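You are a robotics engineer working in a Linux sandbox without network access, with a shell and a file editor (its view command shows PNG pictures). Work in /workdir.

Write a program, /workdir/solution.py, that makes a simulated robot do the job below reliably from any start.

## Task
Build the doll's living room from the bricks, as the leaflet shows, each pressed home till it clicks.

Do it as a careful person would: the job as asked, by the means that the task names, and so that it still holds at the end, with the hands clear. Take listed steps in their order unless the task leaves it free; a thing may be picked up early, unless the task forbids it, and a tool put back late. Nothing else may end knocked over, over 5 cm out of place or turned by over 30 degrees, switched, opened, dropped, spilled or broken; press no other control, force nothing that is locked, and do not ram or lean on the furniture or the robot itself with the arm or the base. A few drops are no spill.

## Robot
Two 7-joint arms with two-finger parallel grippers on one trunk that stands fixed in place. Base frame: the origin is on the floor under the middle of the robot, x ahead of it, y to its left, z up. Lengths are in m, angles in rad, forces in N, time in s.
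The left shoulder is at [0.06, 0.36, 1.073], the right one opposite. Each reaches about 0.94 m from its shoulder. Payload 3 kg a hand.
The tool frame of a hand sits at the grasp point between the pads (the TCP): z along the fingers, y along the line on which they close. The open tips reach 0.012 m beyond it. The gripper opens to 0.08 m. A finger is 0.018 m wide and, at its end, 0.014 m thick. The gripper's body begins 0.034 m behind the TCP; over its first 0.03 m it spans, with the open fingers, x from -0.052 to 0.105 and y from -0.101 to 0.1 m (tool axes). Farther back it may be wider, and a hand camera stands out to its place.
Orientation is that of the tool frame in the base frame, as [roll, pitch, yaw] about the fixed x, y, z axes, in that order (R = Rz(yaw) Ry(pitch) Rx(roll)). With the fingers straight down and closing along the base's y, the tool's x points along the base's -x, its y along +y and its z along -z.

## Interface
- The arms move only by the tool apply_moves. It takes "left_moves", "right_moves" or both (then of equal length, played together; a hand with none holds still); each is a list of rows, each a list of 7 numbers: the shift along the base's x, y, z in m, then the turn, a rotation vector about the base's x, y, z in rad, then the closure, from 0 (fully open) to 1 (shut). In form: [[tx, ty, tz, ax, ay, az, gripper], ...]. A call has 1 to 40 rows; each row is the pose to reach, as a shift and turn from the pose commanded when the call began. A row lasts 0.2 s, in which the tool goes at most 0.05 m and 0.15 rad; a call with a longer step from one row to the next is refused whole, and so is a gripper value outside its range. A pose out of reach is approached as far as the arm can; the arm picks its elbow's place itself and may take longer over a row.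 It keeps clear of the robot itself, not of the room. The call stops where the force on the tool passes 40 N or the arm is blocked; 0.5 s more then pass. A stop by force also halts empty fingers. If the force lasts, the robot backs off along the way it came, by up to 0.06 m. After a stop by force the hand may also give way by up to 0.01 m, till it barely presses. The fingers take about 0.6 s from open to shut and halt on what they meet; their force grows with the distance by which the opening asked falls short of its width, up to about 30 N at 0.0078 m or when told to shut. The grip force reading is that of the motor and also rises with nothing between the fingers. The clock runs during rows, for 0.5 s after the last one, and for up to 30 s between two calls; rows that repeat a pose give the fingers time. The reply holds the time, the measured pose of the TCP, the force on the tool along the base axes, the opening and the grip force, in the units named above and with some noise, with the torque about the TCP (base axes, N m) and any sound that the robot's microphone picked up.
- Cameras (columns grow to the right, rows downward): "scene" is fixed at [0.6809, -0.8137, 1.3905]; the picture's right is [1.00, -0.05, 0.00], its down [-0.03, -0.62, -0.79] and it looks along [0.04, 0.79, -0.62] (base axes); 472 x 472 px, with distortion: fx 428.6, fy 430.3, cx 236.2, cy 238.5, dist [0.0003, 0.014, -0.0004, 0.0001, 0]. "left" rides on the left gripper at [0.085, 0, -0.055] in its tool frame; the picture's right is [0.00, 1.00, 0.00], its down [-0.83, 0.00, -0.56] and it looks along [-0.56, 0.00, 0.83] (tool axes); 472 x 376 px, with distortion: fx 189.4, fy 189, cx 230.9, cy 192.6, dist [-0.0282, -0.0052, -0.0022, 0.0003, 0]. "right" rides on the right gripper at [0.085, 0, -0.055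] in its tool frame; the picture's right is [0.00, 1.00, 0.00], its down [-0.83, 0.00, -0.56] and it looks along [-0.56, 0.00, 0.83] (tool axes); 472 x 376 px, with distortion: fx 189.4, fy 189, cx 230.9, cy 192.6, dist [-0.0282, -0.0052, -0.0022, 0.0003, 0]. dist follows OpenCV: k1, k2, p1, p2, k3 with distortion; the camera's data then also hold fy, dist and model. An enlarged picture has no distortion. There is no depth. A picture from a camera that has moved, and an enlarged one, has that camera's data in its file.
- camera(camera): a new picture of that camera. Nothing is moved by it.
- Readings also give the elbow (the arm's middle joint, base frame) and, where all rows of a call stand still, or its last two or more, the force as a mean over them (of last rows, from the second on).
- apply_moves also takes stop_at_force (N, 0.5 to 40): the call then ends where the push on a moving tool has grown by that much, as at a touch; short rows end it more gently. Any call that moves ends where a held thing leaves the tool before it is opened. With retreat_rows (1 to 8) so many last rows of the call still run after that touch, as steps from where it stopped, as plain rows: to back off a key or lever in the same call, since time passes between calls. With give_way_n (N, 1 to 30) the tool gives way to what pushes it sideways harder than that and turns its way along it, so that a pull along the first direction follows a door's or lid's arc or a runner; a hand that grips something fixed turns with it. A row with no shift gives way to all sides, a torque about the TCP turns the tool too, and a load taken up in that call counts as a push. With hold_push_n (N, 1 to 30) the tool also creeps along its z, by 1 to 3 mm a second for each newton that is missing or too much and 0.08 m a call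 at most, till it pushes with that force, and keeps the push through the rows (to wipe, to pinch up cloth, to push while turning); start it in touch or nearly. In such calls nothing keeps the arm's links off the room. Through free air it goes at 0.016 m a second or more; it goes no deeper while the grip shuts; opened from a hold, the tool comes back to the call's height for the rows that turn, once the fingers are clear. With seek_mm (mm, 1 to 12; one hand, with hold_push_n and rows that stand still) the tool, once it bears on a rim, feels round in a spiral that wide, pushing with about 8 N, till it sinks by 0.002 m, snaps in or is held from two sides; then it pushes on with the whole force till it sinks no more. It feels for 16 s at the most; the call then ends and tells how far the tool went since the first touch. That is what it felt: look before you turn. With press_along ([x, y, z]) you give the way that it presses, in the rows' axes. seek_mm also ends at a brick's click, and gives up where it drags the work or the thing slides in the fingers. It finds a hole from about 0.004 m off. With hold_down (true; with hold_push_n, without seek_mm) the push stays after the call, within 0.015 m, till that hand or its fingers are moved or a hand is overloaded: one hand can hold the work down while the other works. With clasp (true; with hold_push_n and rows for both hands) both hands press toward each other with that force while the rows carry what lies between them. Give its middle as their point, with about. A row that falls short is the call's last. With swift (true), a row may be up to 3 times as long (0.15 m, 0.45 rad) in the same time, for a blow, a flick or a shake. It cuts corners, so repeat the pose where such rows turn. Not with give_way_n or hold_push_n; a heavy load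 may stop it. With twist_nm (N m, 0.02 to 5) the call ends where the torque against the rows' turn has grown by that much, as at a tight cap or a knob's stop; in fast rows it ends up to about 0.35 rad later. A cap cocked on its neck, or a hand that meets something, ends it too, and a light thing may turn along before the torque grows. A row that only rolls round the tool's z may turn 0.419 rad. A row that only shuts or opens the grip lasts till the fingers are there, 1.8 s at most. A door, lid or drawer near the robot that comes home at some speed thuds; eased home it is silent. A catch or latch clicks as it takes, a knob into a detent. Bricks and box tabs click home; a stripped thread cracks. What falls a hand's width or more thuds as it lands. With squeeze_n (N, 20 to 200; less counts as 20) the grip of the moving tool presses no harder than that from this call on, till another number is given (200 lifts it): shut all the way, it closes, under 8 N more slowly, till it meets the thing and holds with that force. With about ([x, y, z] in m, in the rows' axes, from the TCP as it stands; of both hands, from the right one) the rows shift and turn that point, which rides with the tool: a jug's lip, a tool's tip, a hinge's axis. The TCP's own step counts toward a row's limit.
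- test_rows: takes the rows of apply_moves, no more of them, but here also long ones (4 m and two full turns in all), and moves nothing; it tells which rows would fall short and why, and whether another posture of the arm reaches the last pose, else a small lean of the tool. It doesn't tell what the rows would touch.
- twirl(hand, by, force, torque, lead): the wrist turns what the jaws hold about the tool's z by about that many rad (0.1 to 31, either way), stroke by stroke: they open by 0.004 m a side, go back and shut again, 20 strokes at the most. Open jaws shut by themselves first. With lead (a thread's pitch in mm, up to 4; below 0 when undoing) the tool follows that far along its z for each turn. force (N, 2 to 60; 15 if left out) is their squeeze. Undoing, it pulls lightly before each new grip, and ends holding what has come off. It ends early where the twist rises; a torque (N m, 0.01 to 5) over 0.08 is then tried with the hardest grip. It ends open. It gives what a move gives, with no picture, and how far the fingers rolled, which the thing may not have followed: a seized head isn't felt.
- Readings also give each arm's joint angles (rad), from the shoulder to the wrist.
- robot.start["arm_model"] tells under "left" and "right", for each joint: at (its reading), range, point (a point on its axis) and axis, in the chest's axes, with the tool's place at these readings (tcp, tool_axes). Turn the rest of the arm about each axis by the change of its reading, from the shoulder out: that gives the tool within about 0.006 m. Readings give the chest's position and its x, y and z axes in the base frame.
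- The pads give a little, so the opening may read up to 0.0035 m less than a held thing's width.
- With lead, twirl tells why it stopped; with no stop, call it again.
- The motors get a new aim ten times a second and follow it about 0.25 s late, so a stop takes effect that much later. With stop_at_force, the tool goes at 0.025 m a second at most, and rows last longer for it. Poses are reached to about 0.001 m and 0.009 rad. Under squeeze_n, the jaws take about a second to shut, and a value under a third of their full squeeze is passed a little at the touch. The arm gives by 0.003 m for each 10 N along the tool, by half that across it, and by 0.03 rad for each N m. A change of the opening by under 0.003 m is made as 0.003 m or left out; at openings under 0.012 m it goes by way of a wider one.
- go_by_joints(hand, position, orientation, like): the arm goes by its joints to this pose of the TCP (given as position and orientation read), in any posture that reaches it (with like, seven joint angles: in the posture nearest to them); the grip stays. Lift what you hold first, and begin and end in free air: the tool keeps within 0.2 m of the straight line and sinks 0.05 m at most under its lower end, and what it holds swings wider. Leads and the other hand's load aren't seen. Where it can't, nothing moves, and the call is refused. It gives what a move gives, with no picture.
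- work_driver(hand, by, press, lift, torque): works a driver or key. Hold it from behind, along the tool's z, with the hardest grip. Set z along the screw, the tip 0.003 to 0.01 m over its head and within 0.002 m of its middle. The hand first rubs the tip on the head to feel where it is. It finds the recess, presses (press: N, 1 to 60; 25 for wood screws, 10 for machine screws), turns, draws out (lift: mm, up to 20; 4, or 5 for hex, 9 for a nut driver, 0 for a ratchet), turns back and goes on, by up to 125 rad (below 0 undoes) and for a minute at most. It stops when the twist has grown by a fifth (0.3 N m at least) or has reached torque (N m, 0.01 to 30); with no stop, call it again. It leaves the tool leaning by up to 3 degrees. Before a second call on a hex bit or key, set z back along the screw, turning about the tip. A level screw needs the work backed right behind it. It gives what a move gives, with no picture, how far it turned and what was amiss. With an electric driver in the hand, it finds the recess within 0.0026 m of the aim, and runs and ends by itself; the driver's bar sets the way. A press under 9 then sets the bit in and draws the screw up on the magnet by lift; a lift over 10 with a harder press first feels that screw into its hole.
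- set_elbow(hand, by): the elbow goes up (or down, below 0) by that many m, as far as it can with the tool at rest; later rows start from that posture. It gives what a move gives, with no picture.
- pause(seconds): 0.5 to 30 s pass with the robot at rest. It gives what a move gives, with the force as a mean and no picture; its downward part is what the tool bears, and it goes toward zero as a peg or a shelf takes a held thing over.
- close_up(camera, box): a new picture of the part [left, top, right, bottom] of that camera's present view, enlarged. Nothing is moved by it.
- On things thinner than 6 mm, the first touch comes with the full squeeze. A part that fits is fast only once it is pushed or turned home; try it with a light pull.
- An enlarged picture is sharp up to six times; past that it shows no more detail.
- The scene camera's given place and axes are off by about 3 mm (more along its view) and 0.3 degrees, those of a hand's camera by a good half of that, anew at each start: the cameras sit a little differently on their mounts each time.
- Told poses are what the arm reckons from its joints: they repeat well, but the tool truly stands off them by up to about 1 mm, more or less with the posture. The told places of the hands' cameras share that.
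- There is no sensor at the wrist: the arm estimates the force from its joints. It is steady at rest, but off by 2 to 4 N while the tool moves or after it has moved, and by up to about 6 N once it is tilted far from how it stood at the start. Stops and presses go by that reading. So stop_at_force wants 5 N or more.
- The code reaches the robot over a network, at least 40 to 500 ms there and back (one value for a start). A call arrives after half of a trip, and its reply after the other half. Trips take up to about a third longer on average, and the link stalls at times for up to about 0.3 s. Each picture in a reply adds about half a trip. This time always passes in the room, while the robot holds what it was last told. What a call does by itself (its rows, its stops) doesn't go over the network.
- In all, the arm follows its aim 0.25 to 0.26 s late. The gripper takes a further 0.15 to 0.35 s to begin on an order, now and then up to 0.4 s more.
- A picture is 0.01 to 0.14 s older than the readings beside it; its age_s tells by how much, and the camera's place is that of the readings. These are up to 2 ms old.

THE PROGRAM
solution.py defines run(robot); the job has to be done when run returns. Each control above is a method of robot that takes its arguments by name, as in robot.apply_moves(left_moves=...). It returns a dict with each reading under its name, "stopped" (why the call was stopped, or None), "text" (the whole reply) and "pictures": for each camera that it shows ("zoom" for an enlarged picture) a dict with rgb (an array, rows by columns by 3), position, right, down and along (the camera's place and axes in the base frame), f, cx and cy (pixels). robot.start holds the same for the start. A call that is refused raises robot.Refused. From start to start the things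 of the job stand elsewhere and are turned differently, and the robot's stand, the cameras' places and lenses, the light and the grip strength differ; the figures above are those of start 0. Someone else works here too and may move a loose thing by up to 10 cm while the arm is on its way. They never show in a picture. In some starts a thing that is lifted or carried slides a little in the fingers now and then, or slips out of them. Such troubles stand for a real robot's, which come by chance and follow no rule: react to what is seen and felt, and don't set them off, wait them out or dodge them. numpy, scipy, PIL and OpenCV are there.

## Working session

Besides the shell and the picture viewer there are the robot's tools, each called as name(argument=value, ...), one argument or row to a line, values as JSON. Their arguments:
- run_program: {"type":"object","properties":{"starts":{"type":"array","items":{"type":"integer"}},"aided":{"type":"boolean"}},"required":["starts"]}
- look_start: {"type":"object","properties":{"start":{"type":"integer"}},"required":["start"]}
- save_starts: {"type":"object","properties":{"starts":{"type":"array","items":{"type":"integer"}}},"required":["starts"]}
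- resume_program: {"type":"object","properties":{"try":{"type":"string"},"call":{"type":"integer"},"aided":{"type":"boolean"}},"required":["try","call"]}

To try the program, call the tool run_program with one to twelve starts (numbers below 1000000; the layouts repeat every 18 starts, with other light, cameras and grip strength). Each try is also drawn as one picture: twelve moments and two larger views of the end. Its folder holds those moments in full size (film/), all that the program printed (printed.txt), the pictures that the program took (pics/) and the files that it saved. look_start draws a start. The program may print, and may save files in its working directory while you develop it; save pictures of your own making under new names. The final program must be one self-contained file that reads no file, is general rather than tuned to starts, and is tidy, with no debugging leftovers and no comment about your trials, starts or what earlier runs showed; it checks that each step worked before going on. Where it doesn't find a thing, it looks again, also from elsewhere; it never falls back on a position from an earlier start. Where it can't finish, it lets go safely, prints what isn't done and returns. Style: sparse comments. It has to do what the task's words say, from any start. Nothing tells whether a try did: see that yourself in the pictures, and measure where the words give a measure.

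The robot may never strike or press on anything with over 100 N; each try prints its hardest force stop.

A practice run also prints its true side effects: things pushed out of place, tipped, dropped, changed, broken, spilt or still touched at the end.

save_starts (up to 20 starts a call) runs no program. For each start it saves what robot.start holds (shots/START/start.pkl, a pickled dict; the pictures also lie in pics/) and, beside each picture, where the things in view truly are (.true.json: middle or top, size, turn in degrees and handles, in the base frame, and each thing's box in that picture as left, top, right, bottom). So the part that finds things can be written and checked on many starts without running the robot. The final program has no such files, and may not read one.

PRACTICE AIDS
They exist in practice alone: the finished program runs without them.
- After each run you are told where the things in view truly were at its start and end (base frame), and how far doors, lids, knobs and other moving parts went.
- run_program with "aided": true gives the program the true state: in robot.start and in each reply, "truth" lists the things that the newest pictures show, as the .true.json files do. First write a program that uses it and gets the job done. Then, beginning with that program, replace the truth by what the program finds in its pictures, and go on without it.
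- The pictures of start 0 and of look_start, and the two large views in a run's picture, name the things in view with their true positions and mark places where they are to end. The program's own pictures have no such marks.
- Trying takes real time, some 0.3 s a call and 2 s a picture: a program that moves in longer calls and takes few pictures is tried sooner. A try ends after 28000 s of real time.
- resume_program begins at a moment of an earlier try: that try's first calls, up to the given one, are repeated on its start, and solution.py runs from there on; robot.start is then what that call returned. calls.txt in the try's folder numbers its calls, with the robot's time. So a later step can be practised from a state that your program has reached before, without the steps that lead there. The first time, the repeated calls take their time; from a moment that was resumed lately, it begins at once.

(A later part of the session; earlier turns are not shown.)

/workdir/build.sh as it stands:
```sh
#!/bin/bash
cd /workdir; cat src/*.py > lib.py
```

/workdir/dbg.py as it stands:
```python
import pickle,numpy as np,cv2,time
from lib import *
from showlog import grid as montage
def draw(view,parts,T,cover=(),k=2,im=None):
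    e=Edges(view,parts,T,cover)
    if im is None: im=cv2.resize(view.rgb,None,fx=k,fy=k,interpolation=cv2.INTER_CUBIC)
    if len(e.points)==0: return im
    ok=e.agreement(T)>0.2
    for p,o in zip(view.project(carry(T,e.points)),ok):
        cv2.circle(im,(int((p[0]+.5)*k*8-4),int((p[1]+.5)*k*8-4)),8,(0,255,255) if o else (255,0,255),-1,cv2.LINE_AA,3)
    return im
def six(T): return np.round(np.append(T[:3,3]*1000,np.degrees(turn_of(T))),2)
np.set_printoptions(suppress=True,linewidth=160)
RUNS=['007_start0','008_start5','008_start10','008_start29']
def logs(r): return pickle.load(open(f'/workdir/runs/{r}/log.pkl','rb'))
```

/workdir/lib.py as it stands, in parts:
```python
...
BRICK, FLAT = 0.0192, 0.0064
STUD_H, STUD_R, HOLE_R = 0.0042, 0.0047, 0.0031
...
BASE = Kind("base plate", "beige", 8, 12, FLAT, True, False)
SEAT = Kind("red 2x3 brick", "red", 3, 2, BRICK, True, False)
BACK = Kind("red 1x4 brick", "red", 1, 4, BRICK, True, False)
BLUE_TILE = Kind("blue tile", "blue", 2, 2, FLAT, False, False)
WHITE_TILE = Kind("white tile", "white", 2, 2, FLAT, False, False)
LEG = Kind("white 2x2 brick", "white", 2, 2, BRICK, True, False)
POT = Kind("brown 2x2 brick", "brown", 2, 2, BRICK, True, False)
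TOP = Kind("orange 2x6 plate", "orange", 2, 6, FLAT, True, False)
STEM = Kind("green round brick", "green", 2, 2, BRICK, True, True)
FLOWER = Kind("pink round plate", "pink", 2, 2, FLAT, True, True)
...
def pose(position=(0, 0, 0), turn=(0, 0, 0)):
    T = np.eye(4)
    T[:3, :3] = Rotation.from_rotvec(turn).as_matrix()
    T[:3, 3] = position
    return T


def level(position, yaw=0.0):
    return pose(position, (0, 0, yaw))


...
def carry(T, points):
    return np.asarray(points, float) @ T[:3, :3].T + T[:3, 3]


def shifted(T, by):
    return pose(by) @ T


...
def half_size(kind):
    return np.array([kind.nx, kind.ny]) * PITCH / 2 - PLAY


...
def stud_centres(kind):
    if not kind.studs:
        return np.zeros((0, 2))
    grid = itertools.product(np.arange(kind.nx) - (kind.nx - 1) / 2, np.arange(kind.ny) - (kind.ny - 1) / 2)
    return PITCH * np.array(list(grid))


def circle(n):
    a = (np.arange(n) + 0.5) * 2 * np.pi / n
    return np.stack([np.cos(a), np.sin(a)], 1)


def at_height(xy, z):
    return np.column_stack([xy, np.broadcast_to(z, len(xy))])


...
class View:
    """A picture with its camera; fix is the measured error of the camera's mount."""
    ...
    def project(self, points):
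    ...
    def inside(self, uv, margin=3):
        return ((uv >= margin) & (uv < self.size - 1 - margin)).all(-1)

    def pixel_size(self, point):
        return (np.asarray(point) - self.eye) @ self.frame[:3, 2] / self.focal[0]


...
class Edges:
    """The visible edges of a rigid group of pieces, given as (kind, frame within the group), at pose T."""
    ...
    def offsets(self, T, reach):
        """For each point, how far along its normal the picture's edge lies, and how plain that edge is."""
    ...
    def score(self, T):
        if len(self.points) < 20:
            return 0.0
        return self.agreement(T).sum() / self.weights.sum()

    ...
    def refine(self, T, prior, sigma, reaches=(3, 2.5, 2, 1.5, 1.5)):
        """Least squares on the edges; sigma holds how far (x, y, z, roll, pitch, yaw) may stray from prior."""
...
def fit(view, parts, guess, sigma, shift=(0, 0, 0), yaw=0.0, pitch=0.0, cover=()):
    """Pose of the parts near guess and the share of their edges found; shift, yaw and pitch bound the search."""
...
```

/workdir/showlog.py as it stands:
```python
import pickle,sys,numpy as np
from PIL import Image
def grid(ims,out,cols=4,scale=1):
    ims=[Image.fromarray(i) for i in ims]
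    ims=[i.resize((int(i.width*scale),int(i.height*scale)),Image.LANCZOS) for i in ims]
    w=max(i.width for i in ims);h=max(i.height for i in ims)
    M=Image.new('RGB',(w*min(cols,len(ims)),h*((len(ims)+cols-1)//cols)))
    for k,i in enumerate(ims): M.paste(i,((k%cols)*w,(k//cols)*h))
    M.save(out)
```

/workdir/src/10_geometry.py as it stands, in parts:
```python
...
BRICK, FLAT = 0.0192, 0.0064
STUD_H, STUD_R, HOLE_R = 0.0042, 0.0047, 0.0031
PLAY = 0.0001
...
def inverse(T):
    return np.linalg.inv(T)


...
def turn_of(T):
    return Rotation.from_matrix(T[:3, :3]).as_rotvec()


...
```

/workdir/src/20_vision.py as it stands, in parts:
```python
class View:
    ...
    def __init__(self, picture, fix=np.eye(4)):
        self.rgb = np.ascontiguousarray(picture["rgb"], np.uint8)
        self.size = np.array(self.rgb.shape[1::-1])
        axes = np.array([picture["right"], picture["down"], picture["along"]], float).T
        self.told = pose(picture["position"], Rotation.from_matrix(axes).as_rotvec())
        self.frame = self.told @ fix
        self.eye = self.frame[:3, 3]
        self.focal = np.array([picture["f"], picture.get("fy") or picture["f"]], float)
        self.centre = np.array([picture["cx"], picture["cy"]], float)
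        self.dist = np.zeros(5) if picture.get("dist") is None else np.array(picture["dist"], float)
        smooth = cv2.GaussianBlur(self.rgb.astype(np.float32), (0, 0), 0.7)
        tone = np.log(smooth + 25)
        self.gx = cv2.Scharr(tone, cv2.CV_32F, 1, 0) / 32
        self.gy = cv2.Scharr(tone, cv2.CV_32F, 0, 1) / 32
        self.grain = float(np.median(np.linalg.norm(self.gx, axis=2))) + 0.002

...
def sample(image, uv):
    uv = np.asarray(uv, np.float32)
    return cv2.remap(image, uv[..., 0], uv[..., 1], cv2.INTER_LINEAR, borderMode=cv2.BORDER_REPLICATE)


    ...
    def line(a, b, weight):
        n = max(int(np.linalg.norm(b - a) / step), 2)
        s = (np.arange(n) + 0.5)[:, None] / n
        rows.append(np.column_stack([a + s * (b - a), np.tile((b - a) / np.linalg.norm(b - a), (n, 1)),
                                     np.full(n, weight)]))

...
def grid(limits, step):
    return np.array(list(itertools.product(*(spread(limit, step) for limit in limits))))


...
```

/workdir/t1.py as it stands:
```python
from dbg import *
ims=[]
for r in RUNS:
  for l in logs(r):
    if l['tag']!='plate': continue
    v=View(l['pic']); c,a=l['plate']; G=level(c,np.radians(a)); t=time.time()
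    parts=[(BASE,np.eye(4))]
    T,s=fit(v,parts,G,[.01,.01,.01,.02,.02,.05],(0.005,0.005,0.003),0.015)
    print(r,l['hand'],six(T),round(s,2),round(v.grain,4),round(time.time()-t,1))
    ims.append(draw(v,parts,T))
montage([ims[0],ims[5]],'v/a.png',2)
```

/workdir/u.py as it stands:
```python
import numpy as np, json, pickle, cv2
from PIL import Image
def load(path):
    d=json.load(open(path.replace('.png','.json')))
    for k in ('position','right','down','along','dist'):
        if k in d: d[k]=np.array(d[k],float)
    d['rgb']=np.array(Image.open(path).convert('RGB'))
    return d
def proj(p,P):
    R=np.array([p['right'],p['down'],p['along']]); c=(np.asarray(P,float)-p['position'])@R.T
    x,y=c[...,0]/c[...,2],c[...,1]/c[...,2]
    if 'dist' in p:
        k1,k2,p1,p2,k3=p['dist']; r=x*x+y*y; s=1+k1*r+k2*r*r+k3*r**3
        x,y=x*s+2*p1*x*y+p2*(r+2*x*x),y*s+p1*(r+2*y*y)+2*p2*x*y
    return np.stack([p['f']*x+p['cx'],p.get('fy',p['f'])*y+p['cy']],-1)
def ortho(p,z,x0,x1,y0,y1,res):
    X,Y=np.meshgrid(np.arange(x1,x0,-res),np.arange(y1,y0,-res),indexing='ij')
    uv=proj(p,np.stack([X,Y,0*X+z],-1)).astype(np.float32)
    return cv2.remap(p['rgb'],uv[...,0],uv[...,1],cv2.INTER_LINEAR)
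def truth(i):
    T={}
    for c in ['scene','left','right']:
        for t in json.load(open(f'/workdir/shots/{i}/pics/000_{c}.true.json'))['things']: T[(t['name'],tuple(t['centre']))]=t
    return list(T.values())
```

View /workdir/v/a.png

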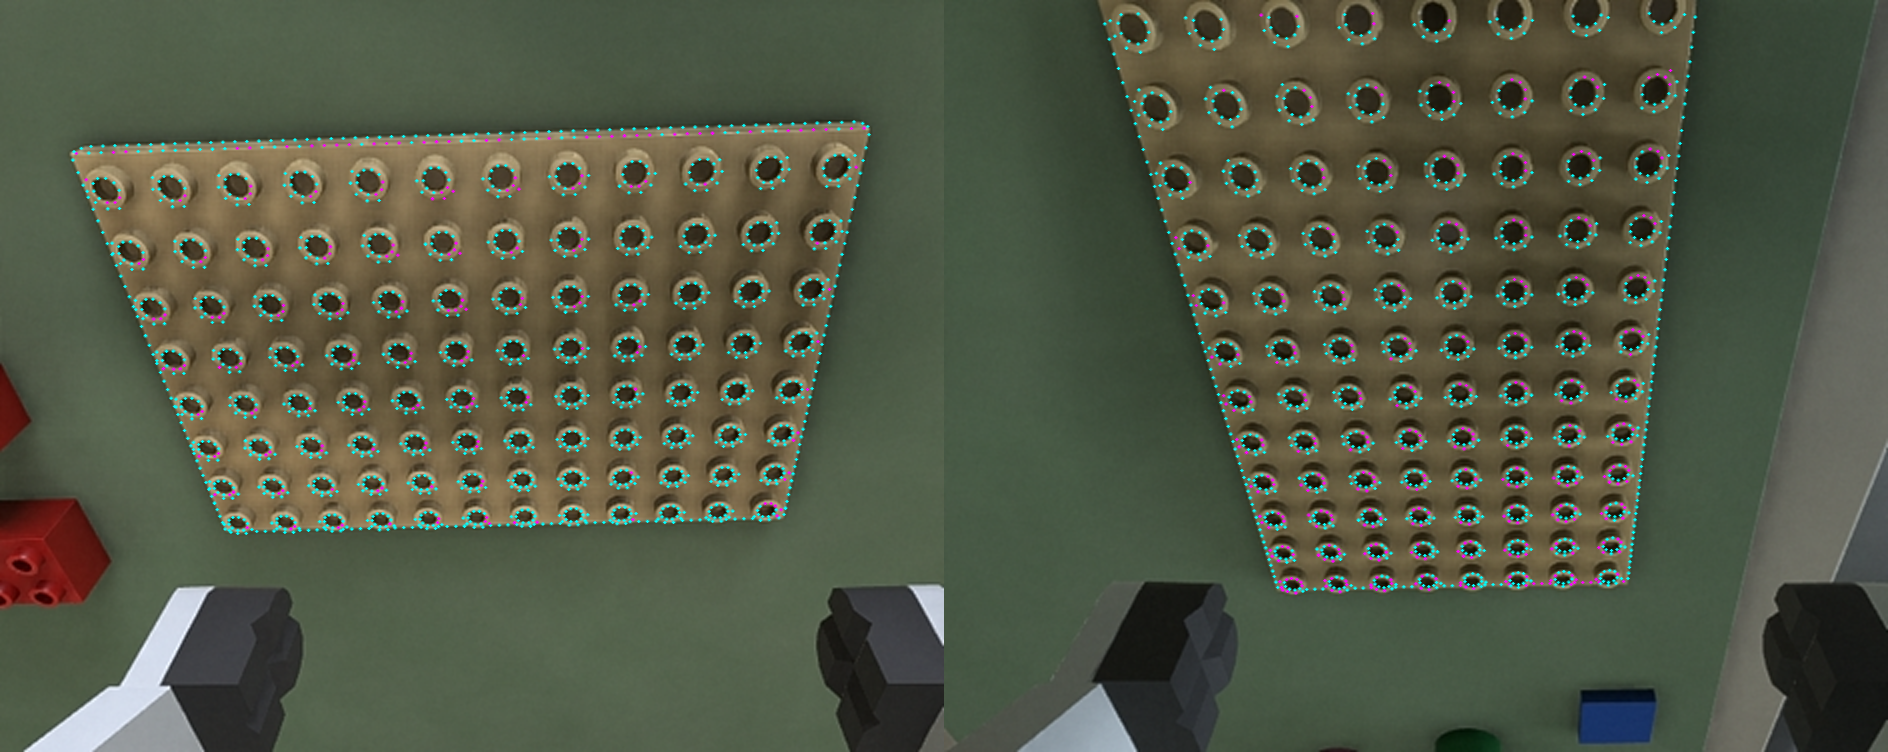

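```bash
cd /workdir; cat > t2.py <<'E'
from dbg import *
import lib
def studres(v,T):
    out=[]
    for c in stud_centres(BASE):
        u=circle(24); P=carry(T,at_height(c+0.003*u,FLAT+STUD_H)); uv=v.project(P)
        if not v.inside(uv,8).all(): continue
        e=Edges.__new__(Edges); e.view=v; e.points=at_height(c+0.003*u,FLAT+STUD_H); e.tangents=np.column_stack([-u[:,1],u[:,0],0*u[:,0]])
        uv,n,o,p=e.offsets(T,3)
        sg=np.sign(((uv-uv.mean(0))*n).sum(1))
        A=np.column_stack([n,sg]); w=p+1e-3
        for _ in range(3):
            x=np.linalg.lstsq(A*w[:,None],o*w,rcond=None)[0]; w=(p+1e-3)/(1+((o-A@x)/0.7)**2)
        out.append([*uv.mean(0),*x[:2],x[2]*v.pixel_size(P.mean(0))*1000,*c])
    return np.array(out)
ims=[]
for r in ['008_start10','008_start5']:
  for l in logs(r)[2:]:
    if l['tag']!='plate' or l['hand']!='left': continue
    v=View(l['pic']); c,a=l['plate']; G=level(c,np.radians(a))
    T,s=fit(v,[(BASE,np.eye(4))],G,[.01,.01,.01,.02,.02,.05],(0.005,0.005,0.003),0.015)
    o=studres(v,T); im=v.rgb.copy()
    for q in o: cv2.arrowedLine(im,(int(q[0]),int(q[1])),(int(q[0]+15*q[2]),int(q[1]+15*q[3])),(0,255,255),1)
    print(l['pic']['f'],l['pic']['cx'],l['pic']['cy'],np.median(o[:,4]),o[:,2:4].std(0)); ims.append(im)
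montage(ims,'v/a.png',4)
E
python3 t2.py
```

```text
342.9 273.5 198.5 -0.4927451341638528 [0.2468243  0.38657675]
345.2 200.0 197.7 -0.4572887078407722 [0.15977136 0.50194823]
274.1 197.2 290.8 -0.43533959022317015 [0.1688173  0.22807917]
337.6 127.0 198.2 -0.49741348820164477 [0.15119433 0.58504347]
344.5 275.5 197.6 -0.3046559869682313 [0.24992722 0.31837046]
343.5 200.2 196.7 -0.23005077758909603 [0.12120309 0.3809462 ]
273.0 199.8 291.2 -0.23356912762802823 [0.37236436 0.32654551]
337.4 125.1 196.2 -0.21124775290240666 [0.19480005 0.43412482]
```

View /workdir/v/a.png

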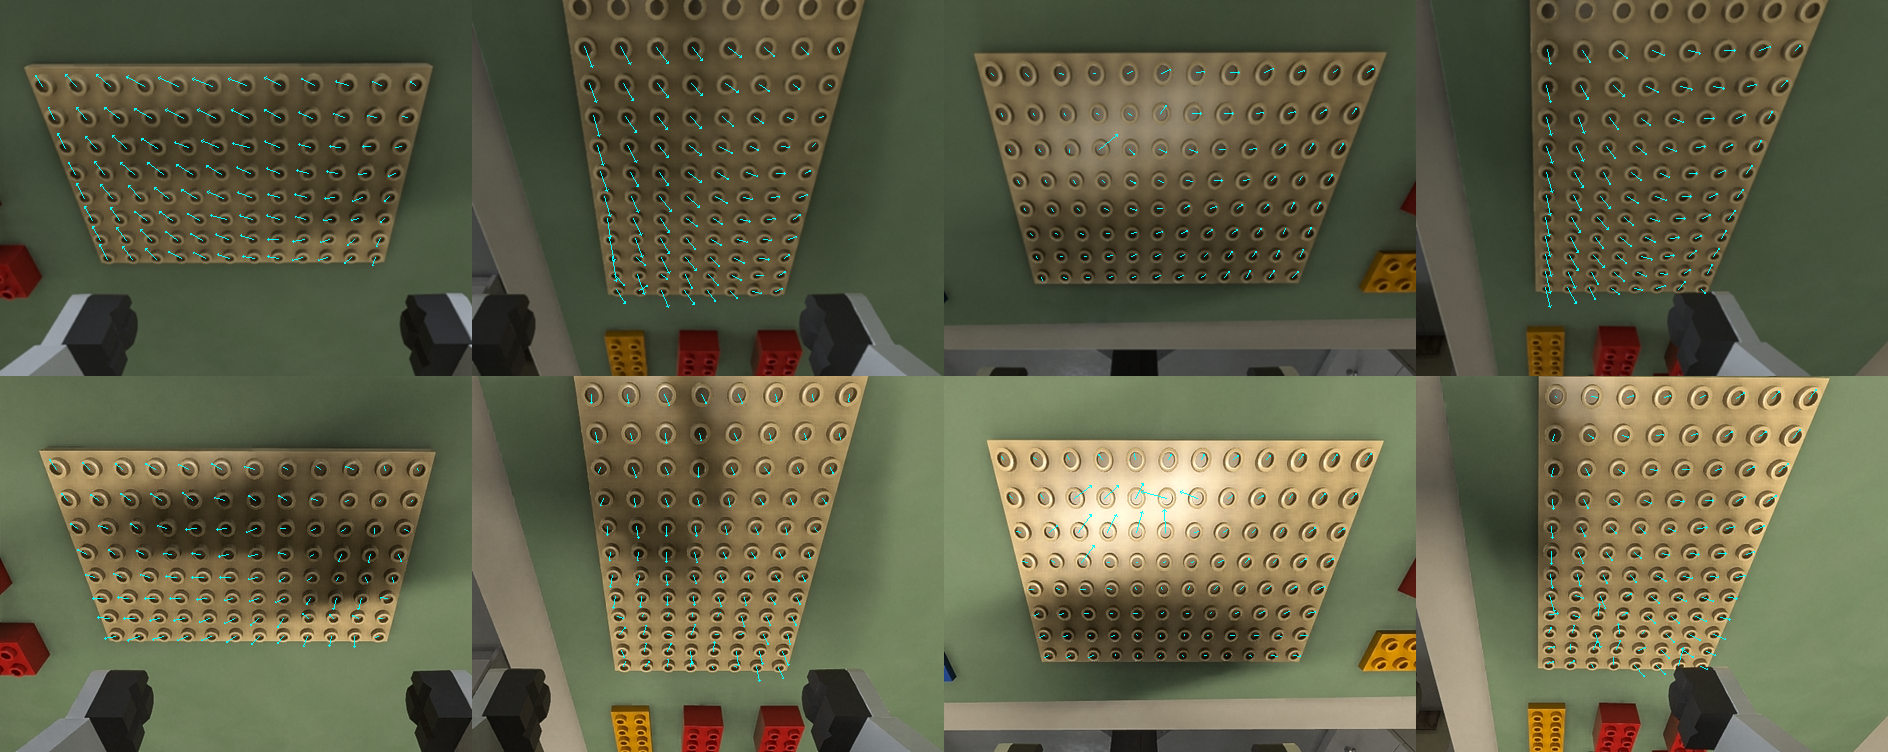

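```bash
cd /workdir; cat > t3.py <<'E'
from dbg import *
import lib
from scipy.optimize import least_squares
# joint fit of poses and dimensions on sharp close-ups
N={'red6':SEAT,'blue':BLUE_TILE,'red4':BACK,'green':STEM,'pink':FLOWER,'tile':WHITE_TILE,'orange':TOP,'white':LEG,'brown':POT}
def setd(d):
    lib.HOLE_R,lib.STUD_R,lib.STUD_H,lib.PLAY=d[:4]
def mk(kind,d): return kind._replace(height=kind.height+d[4])
def solve(items,d0,free):
    d=np.array(d0,float)
    for it in range(5):
        H=np.zeros((5,5)); g=np.zeros(5); sc=[]
        for k,(v,kind,T) in enumerate(items):
            setd(d); e=Edges(v,[(mk(kind,d),np.eye(4))],T)
            T=e.refine(T,T,[.01,.01,.01,.02,.02,.05],reaches=(3,3,2.5)); items[k]=(v,kind,T)
            uv,n,o,p=e.offsets(T,2.5); sc.append(e.score(T))
            J=[((v.project(carry(T@pose(q[:3],q[3:]),e.points))-uv)*n).sum(1)/1e-5 for q in 1e-5*np.eye(6)]
            P=e.points; h=mk(kind,d).height; top=P[:,2]>h+1e-3
            C=stud_centres(kind); dP=np.zeros((5,len(P),3))
            if len(C):
                c=C[np.argmin(np.linalg.norm(P[:,None,:2]-C[None],axis=2),1)]; rad=P[:,:2]-c; r=np.linalg.norm(rad,axis=1); u=rad/r[:,None]
                hole=top&(r<0.0039); dP[0,hole,:2]=u[hole]; dP[1,top&~hole,:2]=u[top&~hole]; dP[2,top,2]=1
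            dP[3,~top,:2]=-P[~top,:2]/half_size(kind)*(1 if kind.round else np.abs(np.abs(P[~top,:2])-half_size(kind))<1e-6); dP[4,:,2]=np.minimum(P[:,2]/h,1)
            J+=[((v.project(carry(T,P+1e-5*q))-uv)*n).sum(1)/1e-5 for q in dP]
            J=np.array(J).T; w=e.weights*p/(1+(o/1.5)**2)**2
            A=J.T@(w[:,None]*J)+np.diag([1e4,1e4,1e4,4e4,4e4,1e2]+[0]*5); b=J.T@(w*o)
            S=A[6:,:6]@np.linalg.inv(A[:6,:6]); H+=A[6:,6:]-S@A[:6,6:]; g+=b[6:]-S@b[:6]
        d+=np.linalg.solve(H+np.diag([1e4 if f else 1e16 for f in free]),g)
    return np.round(d*1000,2),np.round(np.mean(sc),2)
for name in ['plate','red6','red4','white','brown','orange','green','pink','blue','tile']:
  for r in RUNS:
    items=[]; setd([.0028,.0047,.0042,.0001])
    for l in logs(r):
        v=View(l['pic'])
        if name=='plate' and l['tag']=='plate':
            c,a=l['plate']; T,s=fit(v,[(BASE,np.eye(4))],level(c,np.radians(a)),[.01,.01,.01,.02,.02,.05],(0.005,0.005,0.003),0.015); items.append((v,BASE,T))
        if l.get('name')==name and not (name=='red4' and r=='008_start29'):
            G=level(l['at'],np.radians(l['yaw']-(0 if name=='red6' else 90)))
            if l['tag']=='held': G=shifted(G,l['pos']-l['gripped'])
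            T,s=fit(v,[(N[name],np.eye(4))],G,[.01,.01,.005,.01,.01,.1],(0.006,0.006,0.003),0.15); items.append((v,N[name],T))
    if items: print(name,r,*solve(items,[.0028,.0047,.0042,.0001,0],[1,1,1,1,1]))
E
python3 t3.py
```

```text
plate 007_start0 [ 2.65  4.57  4.18  0.1  -1.2 ] 0.98
plate 008_start5 [ 2.66  4.51  4.04  0.17 -1.33] 0.92
plate 008_start10 [ 2.61  4.58  4.12  0.12 -0.99] 0.98
plate 008_start29 [ 2.58  4.61  4.15  0.08 -1.03] 0.96
red6 007_start0 [ 2.82  4.61  4.24  0.28 -0.31] 0.95
red6 008_start5 [ 2.85  4.55  4.11  0.36 -0.21] 0.97
red6 008_start10 [ 2.79  4.6   4.09  0.43 -0.23] 0.94
red6 008_start29 [ 2.78  4.58  4.1   0.42 -0.27] 0.92
red4 007_start0 [ 2.81  4.69  4.35  0.34 -0.45] 0.98
red4 008_start5 [ 2.81  4.65  4.2   0.31 -0.15] 0.96
red4 008_start10 [ 2.79  4.71  4.44  0.35 -0.52] 0.94
white 007_start0 [ 2.85  4.58  4.11  0.18 -0.24] 0.94
white 008_start5 [ 2.8   4.54  4.2   0.23 -0.06] 0.89
white 008_start10 [ 2.84  4.6   4.1   0.16 -0.18] 0.94
white 008_start29 [ 2.82  4.61  4.18  0.17 -0.09] 0.9
brown 007_start0 [ 2.8   4.62  4.18  0.32 -0.23] 0.94
brown 008_start5 [ 2.81  4.55  4.31  0.33 -0.19] 0.92
brown 008_start10 [ 2.82  4.59  4.22  0.3  -0.23] 0.95
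brown 008_start29 [ 2.81  4.59  4.33  0.32 -0.2 ] 0.9
orange 007_start0 [2.83 4.62 4.38 0.21 0.22] 0.95
orange 008_start5 [ 2.8   4.57  4.4   0.29 -0.1 ] 0.96
orange 008_start10 [2.83 4.61 4.21 0.23 0.29] 0.97
orange 008_start29 [2.81 4.64 4.34 0.19 0.15] 0.96
green 007_start0 [ 2.82  4.55  4.01  0.47 -0.46] 0.95
green 008_start5 [ 2.83  4.54  4.07  0.5  -0.36] 0.95
green 008_start10 [ 2.78  4.6   4.29  0.37 -0.56] 0.89
green 008_start29 [ 2.79  4.58  4.05  0.5  -0.34] 0.93
pink 007_start0 [ 2.8   4.63  4.33  0.27 -0.48] 0.93
pink 008_start5 [2.78 4.46 4.13 0.45 0.05] 0.73
pink 008_start10 [ 2.74  4.64  4.41  0.19 -0.54] 0.91
pink 008_start29 [ 2.75  4.63  4.38  0.23 -0.5 ] 0.9
blue 007_start0 [2.8  4.7  4.2  0.14 0.14] 0.98
blue 008_start5 [2.8  4.7  4.2  0.11 0.02] 0.99
blue 008_start10 [2.8  4.7  4.2  0.11 0.04] 0.95
blue 008_start29 [2.8  4.7  4.2  0.1  0.08] 0.94
tile 007_start0 [2.8  4.7  4.2  0.13 0.08] 0.94
tile 008_start5 [2.8  4.7  4.2  0.18 0.28] 0.89
tile 008_start10 [ 2.8   4.7   4.2   0.12 -0.01] 0.96
tile 008_start29 [2.8  4.7  4.2  0.16 0.14] 0.94
```

```bash
cd /workdir; python3 - <<'E'
s=open('src/20_vision.py').read()
s=s.replace('''        smooth = cv2.GaussianBlur(self.rgb.astype(np.float32), (0, 0), 0.7)
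        tone = np.log(smooth + 25)
        self.gx = cv2.Scharr(tone, cv2.CV_32F, 1, 0) / 32
        self.gy = cv2.Scharr(tone, cv2.CV_32F, 0, 1) / 32
''','''        self.smooth = cv2.GaussianBlur(self.rgb.astype(np.float32), (0, 0), 0.7)
        light = cv2.GaussianBlur(self.smooth, (0, 0), 8) + 30
        self.gx = cv2.Scharr(self.smooth, cv2.CV_32F, 1, 0) / (32 * light)
        self.gy = cv2.Scharr(self.smooth, cv2.CV_32F, 0, 1) / (32 * light)
''')
open('src/20_vision.py','w').write(s)
s=open('src/10_geometry.py').read()
s=s.replace("0.0042, 0.0047, 0.0031","0.0043, 0.0046, 0.00282")
open('src/10_geometry.py','w').write(s)
E
./build.sh; python3 t3.py | awk 'NR%2==0'; python3 t2.py;  python3 t1.py | awk 'NR<=16'
```

```text
plate 008_start5 [ 2.75  4.49  4.1   0.23 -1.47] 0.94
plate 008_start29 [ 2.69  4.58  4.21  0.13 -1.2 ] 0.97
red6 008_start5 [ 2.88  4.55  4.1   0.34 -0.18] 0.95
red6 008_start29 [ 2.83  4.57  4.13  0.36 -0.25] 0.92
red4 008_start5 [ 2.84  4.65  4.2   0.26 -0.03] 0.96
white 007_start0 [ 2.9   4.55  4.14  0.19 -0.26] 0.95
white 008_start10 [ 2.89  4.57  4.15  0.19 -0.18] 0.95
brown 007_start0 [ 2.85  4.6   4.19  0.3  -0.19] 0.94
brown 008_start10 [ 2.87  4.57  4.22  0.28 -0.22] 0.94
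orange 007_start0 [2.87 4.6  4.31 0.22 0.26] 0.96
orange 008_start10 [2.88 4.59 4.15 0.24 0.38] 0.97
green 007_start0 [ 2.86  4.55  4.04  0.44 -0.42] 0.95
green 008_start10 [ 2.83  4.57  4.09  0.44 -0.37] 0.9
pink 007_start0 [ 2.84  4.63  4.29  0.31 -0.41] 0.94
pink 008_start10 [ 2.8   4.63  4.38  0.2  -0.56] 0.9
blue 007_start0 [2.8  4.7  4.2  0.14 0.1 ] 0.98
blue 008_start10 [2.8  4.7  4.2  0.11 0.05] 0.97
tile 007_start0 [ 2.8   4.7   4.2   0.11 -0.03] 0.98
tile 008_start10 [ 2.8   4.7   4.2   0.11 -0.05] 0.97
342.9 273.5 198.5 -0.3651684701125496 [0.09130188 0.08124641]
345.2 200.0 197.7 -0.3709465886637975 [0.07413191 0.1411033 ]
274.1 197.2 290.8 -0.32232621483326274 [0.11676822 0.09741244]
337.6 127.0 198.2 -0.3714339910354728 [0.07067273 0.16970486]
344.5 275.5 197.6 -0.23671615636010643 [0.12146747 0.11174112]
343.5 200.2 196.7 -0.24120887561375362 [0.09896729 0.11119091]
273.0 199.8 291.2 -0.17646628624527488 [0.31565951 0.30795076]
337.4 125.1 196.2 -0.23930010573994276 [0.06921515 0.08261335]
007_start0 left [751.07 -15.98 745.35  -0.08   0.16   1.75] 0.97 0.0096 0.4
007_start0 left [751.71 -18.01 745.62  -0.03   0.23   1.74] 0.99 0.0105 0.4
007_start0 left [749.32 -18.87 745.66   0.03   0.14   1.76] 0.99 0.0102 0.4
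007_start0 left [751.94 -17.95 745.68   0.     0.21   1.78] 0.99 0.01 0.5
007_start0 right [749.27 -16.4  745.64   0.14   0.08   1.67] 0.97 0.0104 0.4
007_start0 right [748.45 -19.45 745.8    0.04   0.11   1.65] 0.99 0.0105 0.4
007_start0 right [751.09 -20.15 745.9   -0.05   0.02   1.67] 0.98 0.011 0.4
007_start0 right [748.22 -19.41 745.79   0.05   0.07   1.66] 0.97 0.0102 0.4
008_start5 left [753.84 -54.64 744.54   0.01  -0.12  -0.24] 0.94 0.009 0.4
008_start5 left [752.01 -58.37 744.52  -0.11  -0.1   -0.16] 0.95 0.011 0.4
008_start5 left [747.99 -56.29 744.08  -0.14  -0.01  -0.13] 0.96 0.0088 0.4
008_start5 left [752.21 -58.36 744.46  -0.16  -0.14  -0.22] 0.95 0.0097 0.4
008_start5 right [748.87 -56.16 746.98   0.07   0.08  -0.17] 0.91 0.011 0.4
008_start5 right [750.73 -58.76 747.28  -0.11  -0.05  -0.23] 0.93 0.0114 0.4
008_start5 right [752.91 -57.14 747.5   -0.05  -0.17  -0.25] 0.94 0.0109 0.4
008_start5 right [750.75 -58.63 747.32   0.05  -0.06  -0.18] 0.94 0.0106 0.4
```

```bash
cd /workdir; sed -i 's/^STUD_H, STUD_R, HOLE_R = .*/STUD_H, STUD_R, HOLE_R = 0.0042, 0.0046, 0.00283/; s/^PLAY = .*/PLAY = 0.00022/' src/10_geometry.py; cat >> src/20_vision.py <<'E'
def solve_mount(cameras, sightings, top):
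    """Error of a hand camera's mount, from the plate as seen (in the camera's frame) from several told poses.

    top is the height of the plate's underside as the fingers felt it.
    """
    first = cameras[0] @ sightings[0]

    def misfit(q):
        fix, plate = pose(q[:3], q[3:6]), first @ pose(q[6:9], q[9:])
        errors = [inverse(plate) @ camera @ fix @ seen for camera, seen in zip(cameras, sightings)]
        return np.concatenate([q[:3] / 0.003, q[3:6] / 0.004, [(plate[2, 3] - top) / 5e-5], plate[2, :2] / 0.002]
                              + [np.append(e[:3, 3] / 2e-4, turn_of(e) / 0.001) for e in errors])

    found = least_squares(misfit, np.zeros(12), x_scale=0.001)
    return pose(found.x[:3], found.x[3:6]), float(np.abs(found.fun[9:]).max())


E
./build.sh; cat > t4.py <<'E'
from dbg import *
N={'red6':SEAT,'blue':BLUE_TILE,'red4':BACK,'green':STEM,'pink':FLOWER,'tile':WHITE_TILE,'orange':TOP,'white':LEG,'brown':POT}
MOUNT=pose((0.085,0,-0.055)); a=np.radians(34); MOUNT[:3,:3]=np.array([[0,1,0],[-np.cos(a),0,-np.sin(a)],[-np.sin(a),0,np.cos(a)]]).T
FIX={}
if __name__=='__main__':
 for r in RUNS:
  for h in ('left','right'):
    L=[l for l in logs(r) if l['hand']==h]; C=[];S=[]
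    for l in L:
        if l['tag']!='plate': continue
        v=View(l['pic']); c,a=l['plate']
        T,s=fit(v,[(BASE,np.eye(4))],level(c,np.radians(a)),[.01,.01,.01,.02,.02,.05],(0.005,0.005,0.003),0.015)
        C.append(v.told); S.append(inverse(v.told)@T)
    fix,res=solve_mount(C,S,0.7458); FIX[r,h]=fix
    print(r,h,six(fix),round(res,1),six(solve_mount(C[:3],S[:3],0.7458)[0]-fix+np.eye(4)), six(C[0]@fix@S[0]))
    for l in L:
        if 'name' not in l or (l['name']=='red4' and r=='008_start29'): continue
        v=View(l['pic'],fix); name=l['name']
        G=level(l['at']-[0,0,0.0002],np.radians(l['yaw']-(0 if name=='red6' else 90)))
        if l['tag']=='held': G=shifted(G,l['pos']-l['gripped'])
        T,s=fit(v,[(N[name],np.eye(4))],G,[.01,.01,.005,.02,.02,.1],(0.006,0.006,0.001),0.15)
        tool=v.told@inverse(MOUNT)
        if l['tag']=='pre': pre=T; s0=s
        else:
            g=tool.copy(); g[:3,3]=l['gripped']
            F=pose(turn=(0,np.pi,0)); Z=level((0,0,0),-np.pi/2 if name=='red6' else 0)
            if r in RUNS[:2]: print('   ',name.ljust(6),'pre z %.2f'%(pre[2,3]*1000),np.round(pre[2,:2]*57,2),round(s0,2),'| expect',six(F@inverse(g)@pre@Z)[:3],'held',six(F@inverse(tool)@T@Z),round(s,2))
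 pickle.dump(FIX,open('fix.pkl','wb'))
E
python3 t4.py
```

```text
007_start0 left [-1.58 -0.67 -0.47 -0.02  0.01  0.1 ] 1.5 [-0.1   0.01 -0.05  0.    0.05 -0.07] [750.29 -17.5  745.51  -0.02   0.15   1.68]
    red6   pre z 745.41 [-0.04 -0.31] 0.99 | expect [  1.64  -0.14 -20.  ] held [  1.16  -0.07 -20.53  -0.1    0.56   0.77] 0.92
    blue   pre z 745.79 [-0.9   0.04] 1.0 | expect [  0.64   0.01 -14.52] held [  0.16   0.14 -15.19   0.5    0.66   0.84] 0.96
    red4   pre z 745.23 [-0.07 -0.4 ] 0.99 | expect [  0.19  -0.13 -20.97] held [  0.66  -0.02 -21.21   0.    -0.    89.95] 0.92
    green  pre z 745.15 [0.15 0.32] 0.95 | expect [  1.24   3.75 -19.55] held [  0.87  -0.11 -20.09  -0.35   0.04  -3.66] 0.91
    pink   pre z 745.25 [ 0.08 -0.03] 0.98 | expect [  3.21   4.76 -14.76] held [  3.57  -0.07 -15.91  -0.23   0.17   5.12] 0.89
007_start0 right [-1.64  0.65  0.69 -0.03 -0.06 -0.04] 1.1 [ 0.1  -0.02 -0.03 -0.01 -0.02  0.02] [750.28 -18.28 745.58   0.06   0.05   1.67]
    tile   pre z 745.92 [-0.8  -0.04] 0.92 | expect [ -1.58  -0.93 -14.08] held [ -2.32   0.26 -14.15   0.36   0.41  -0.57] 0.97
    orange pre z 746.25 [ 0.02 -0.29] 0.98 | expect [  0.27   0.33 -13.75] held [  1.24   0.01 -14.57  -0.16  -0.55 -89.75] 0.93
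    white  pre z 746.17 [-0.01  0.21] 0.97 | expect [  3.92   1.08 -19.25] held [  2.36   0.13 -19.2   -0.05   0.35 -91.12] 0.93
    brown  pre z 745.27 [0.06 0.2 ] 0.98 | expect [  3.1   -1.17 -20.25] held [  3.67   0.07 -19.65  -0.31   0.33 -90.04] 0.88
008_start5 left [-0.69 -1.45 -2.63  0.07 -0.08  0.01] 1.4 [ 0.02 -0.02 -0.   -0.01  0.01 -0.01] [750.91 -55.59 745.95  -0.04  -0.06  -0.28]
    red6   pre z 745.62 [-0.04 -0.25] 0.97 | expect [  1.5    1.95 -19.38] held [  1.28   0.32 -20.42   0.08   0.32   1.41] 0.95
    blue   pre z 745.82 [-0.94  0.06] 1.0 | expect [  0.35   0.67 -14.88] held [  0.82   0.44 -15.85   0.38   0.49   0.52] 0.96
    red4   pre z 745.01 [ 0.13 -0.34] 0.98 | expect [ -1.58  -0.17 -21.38] held [ -0.25   0.36 -21.72   0.24  -0.19  89.95] 0.93
    green  pre z 745.16 [0.23 0.32] 0.93 | expect [  1.4    5.55 -20.03] held [  1.51   0.32 -20.76   0.31   0.61  -2.95] 0.9
    pink   pre z 745.54 [ 0.21 -0.1 ] 0.96 | expect [  2.25   6.67 -14.45] held [  3.57   0.36 -15.89   0.07   0.25   5.55] 0.94
008_start5 right [-0.27  0.5   2.52 -0.08 -0.03 -0.01] 1.7 [-0.04 -0.04 -0.03 -0.02  0.01 -0.03] [750.89 -56.56 745.47   0.02  -0.02  -0.18]
    tile   pre z 746.15 [-0.09 -0.07] 0.88 | expect [ -0.16   0.49 -14.06] held [  1.38  -0.18 -14.01  -0.22   0.46  -1.39] 0.94
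    orange pre z 745.88 [ 0.2  -0.33] 0.96 | expect [  2.14  -1.3  -13.62] held [  3.    -0.1  -13.92   0.06  -0.3  -89.85] 0.94
    white  pre z 745.80 [0.25 0.14] 0.91 | expect [  4.68  -0.38 -18.93] held [  7.5   -0.28 -19.19  -0.35   0.4  -91.31] 0.89
    brown  pre z 745.28 [ 0.23 -0.01] 0.96 | expect [  5.09  -3.56 -19.56] held [  6.13  -0.19 -19.41  -0.34   0.19 -90.65] 0.87
008_start10 left [ 1.49 -0.24  2.64 -0.19  0.08  0.1 ] 1.2 [-0.02 -0.03 -0.   -0.01  0.01 -0.03] [747.19 -43.67 745.65  -0.01  -0.07   0.09]
008_start10 right [ 1.63  0.15 -3.23  0.03  0.01 -0.1 ] 1.3 [ 0.07 -0.09  0.04 -0.01 -0.03  0.04] [745.88 -42.56 745.66  -0.01   0.11  -0.11]
008_start29 left [-0.66  0.47  4.28  0.08  0.17 -0.05] 1.2 [ 0.12  0.02 -0.03 -0.01 -0.06  0.07] [753.11  52.37 745.56   0.12  -0.06  -3.91]
008_start29 right [-1.31  0.64 -2.5   0.01 -0.13 -0.04] 1.0 [-0.   -0.03 -0.04 -0.02 -0.01  0.01] [754.04  53.45 745.65   0.03  -0.11  -4.2 ]
```

```bash
cd /workdir; cat > t5.py <<'E'
from t4 import *
FIX=pickle.load(open('fix.pkl','rb'))
def finger_solids(tool,opening):
    out=[]
    for side in (-1,1):
        for y0,y1,z0,z1,hx in ((0.0003,0.014,-0.007,0.012,0.009),(0.008,0.022,-0.02,-0.005,0.01),(0.014,0.03,-0.04,-0.018,0.011)):
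            out.append(Solid(tool@pose((0,side*(opening/2+(y0+y1)/2),z0)),np.array([hx,(y1-y0)/2]),z1-z0,False))
    return out
def drawsolid(v,im,s,k=2):
    c=np.array(list(itertools.product((-1,1),(-1,1),(0,1))))*[*s.half,s.height]
    uv=(v.project(carry(s.frame,c))+.5)*k
    for i in range(8):
        for j in range(i):
            if bin(i^j).count('1')==1: cv2.line(im,tuple(uv[i].astype(int).tolist()),tuple(uv[j].astype(int).tolist()),(255,255,0),1)
if __name__=='__main__':
  ims=[]
  for r,name in (('008_start5','pink'),('008_start5','blue'),('008_start10','red6'),('008_start29','brown')):
    for l in logs(r):
        if l.get('name')!=name or l['tag']!='held': continue
        v=View(l['pic'],FIX[r,l['hand']]); tool=v.told@inverse(MOUNT); cover=finger_solids(tool,l['opening'])
        G=shifted(level(l['at']-[0,0,0.0002],np.radians(l['yaw']-(0 if name=='red6' else 90))),l['pos']-l['gripped'])
        T,s=fit(v,[(N[name],np.eye(4))],G,[.01,.01,.005,.02,.02,.1],(0.006,0.006,0.001),0.15,cover=cover)
        im=draw(v,[(N[name],np.eye(4))],T,cover)
        for s in cover: drawsolid(v,im,s)
        ims.append(im[100:650])
  montage(ims,'v/a.png',2)
E
python3 t5.py
```

```text
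(no output)
```

View /workdir/v/a.png

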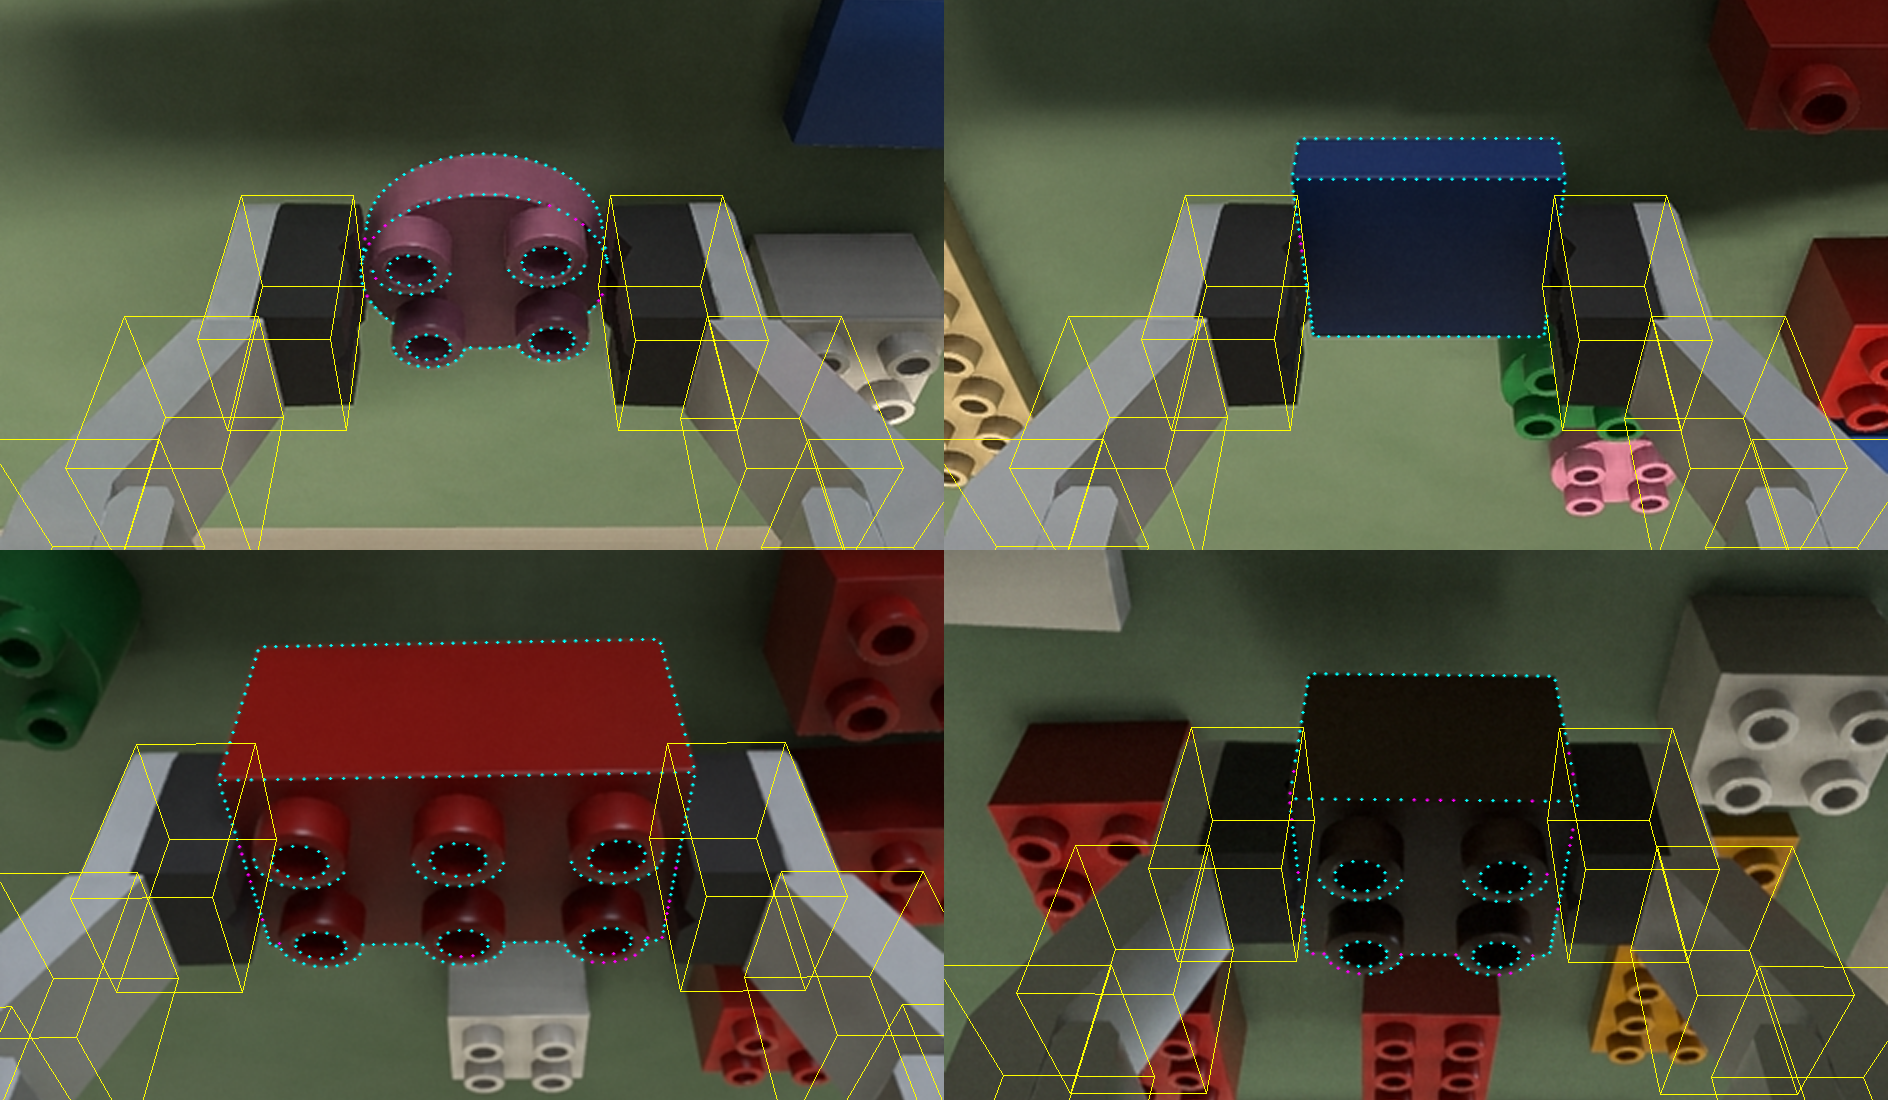

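```bash
cd /workdir; cat > lay.py <<'E'
from dbg import *
import u
KN={'red two-by-three brick':SEAT,'blue two-by-two building tile':BLUE_TILE,'white two-by-two building tile':WHITE_TILE,'red one-by-four brick':BACK,'white two-by-two brick':LEG,'beige base plate':BASE}
def layout(i):
    T=u.truth(i); out=[]
    for t in T:
        k=KN[t['name']]; out.append((k,level(t['centre'][:2]+[0.7458],np.radians(t['yaw']+(0 if k is SEAT else 90)))))
    a,b=np.array(T[1]['centre']),np.array(T[4]['centre']); d=a-b
    P=level(out[0][1][:3,3],np.arctan2(d[1],d[0])-np.arctan2(726.5,173.5))
    for k,x,y,w in ((STEM,-0.002,0.217,-3),(FLOWER,0.057,0.233,5),(TOP,-0.059,-0.196,0),(LEG,-0.056,-0.288,0),(POT,0.003,-0.301,0)):
        out.append((k,P@level((x,y,0),np.radians(w))))
    return out
E
cat > t6.py <<'E'
from lay import *
import matplotlib
E
python3 t6.py 2>&1 | tail -1; cat > t6.py <<'E'
from lay import *
rows={}
def add(pic,lay,tag):
    v=View(pic); P=lay[0][1]
    pts=carry(P,at_height(np.array(list(itertools.product(np.linspace(0.15,0.22,4),np.linspace(-0.38,0.38,20)))+list(itertools.product(np.linspace(-0.08,0.1,8),(-0.12,0.13)))),0))
    uv=v.project(pts); ok=v.inside(uv); c=sample(v.smooth,uv[None])[0][ok]; c=c[(c[:,1]>c[:,0]*1.08)&(c[:,1]>c[:,2]*1.1)]
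    if len(c)<8: return
    mat=np.median(c,0); rows.setdefault('mat',[]).append(mat)
    for k,T in lay:
        g=at_height(grid((0.7,0.7),0.2)*half_size(k)*(0.8 if k.round else 1),k.height); uv=v.project(carry(T,g))
        if not v.inside(uv).all() or (tag!='scene' and uv[:,1].max()>238): continue
        c=np.median(sample(v.smooth,uv[None])[0],0)/mat*[85,110,72]
        rows.setdefault(k.colour,[]).append(c)
for i in range(18):
    d=pickle.load(open(f'shots/{i}/start.pkl','rb'))
    for c in ('left','right'): add(d['pictures'][c],layout(i),c)
for r,i in zip(RUNS,(0,5,10,11)):
    for l in logs(r)[:2]: add(l['pic'],layout(i),'s')
m=np.array(rows.pop('mat')); print('mat',np.percentile(m[:,1],[0,50,100]),np.percentile(m[:,0]/m[:,1],[0,50,100]),np.percentile(m[:,2]/m[:,1],[0,50,100]))
im=np.full((700,1400,3),255,np.uint8)
for k,c in rows.items():
    c=np.array(c,np.float32); hsv=cv2.cvtColor(c[None]/255,cv2.COLOR_RGB2HSV)[0]; h=(hsv[:,0]+60)%360-60
    print(k.ljust(7),len(c),'H',np.round(np.percentile(h,[0,5,50,95,100])),'S',np.round(np.percentile(hsv[:,1],[0,5,50,95,100]),2),'V',np.round(np.percentile(hsv[:,2]*255/110,[0,5,50,95,100]),2))
E
python3 t6.py
```

```text
ModuleNotFoundError: No module named 'matplotlib'
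mat [ 72.39857483 108.42460632 150.05322266] [0.75864762 0.86601171 0.90899134] [0.69418824 0.74016714 0.85215646]
beige   27 H [51. 52. 55. 56. 56.] S [0.4  0.41 0.43 0.44 0.45] V [1.15 1.16 1.2  1.32 1.33]
red     230 H [ 3.  5.  6.  8. 19.] S [0.4  0.74 0.82 0.85 0.87] V [0.62 0.74 0.97 1.09 1.16]
blue    60 H [202. 210. 214. 215. 216.] S [0.44 0.49 0.68 0.74 0.75] V [0.81 0.84 0.92 1.04 1.05]
white   97 H [71. 75. 81. 84. 88.] S [0.18 0.19 0.2  0.22 0.24] V [0.88 1.2  1.54 1.76 1.9 ]
green   32 H [123. 125. 127. 129. 130.] S [0.53 0.58 0.63 0.67 0.69] V [0.6  0.62 0.73 0.79 0.83]
pink    24 H [-5. -5. -3.  5.  8.] S [0.33 0.33 0.34 0.38 0.39] V [1.07 1.09 1.25 1.38 1.44]
orange  37 H [40. 40. 43. 44. 45.] S [0.72 0.75 0.93 0.95 0.96] V [1.01 1.08 1.19 1.36 1.4 ]
brown   28 H [32. 33. 34. 37. 37.] S [0.54 0.54 0.58 0.62 0.63] V [0.31 0.34 0.46 0.54 0.55]
```

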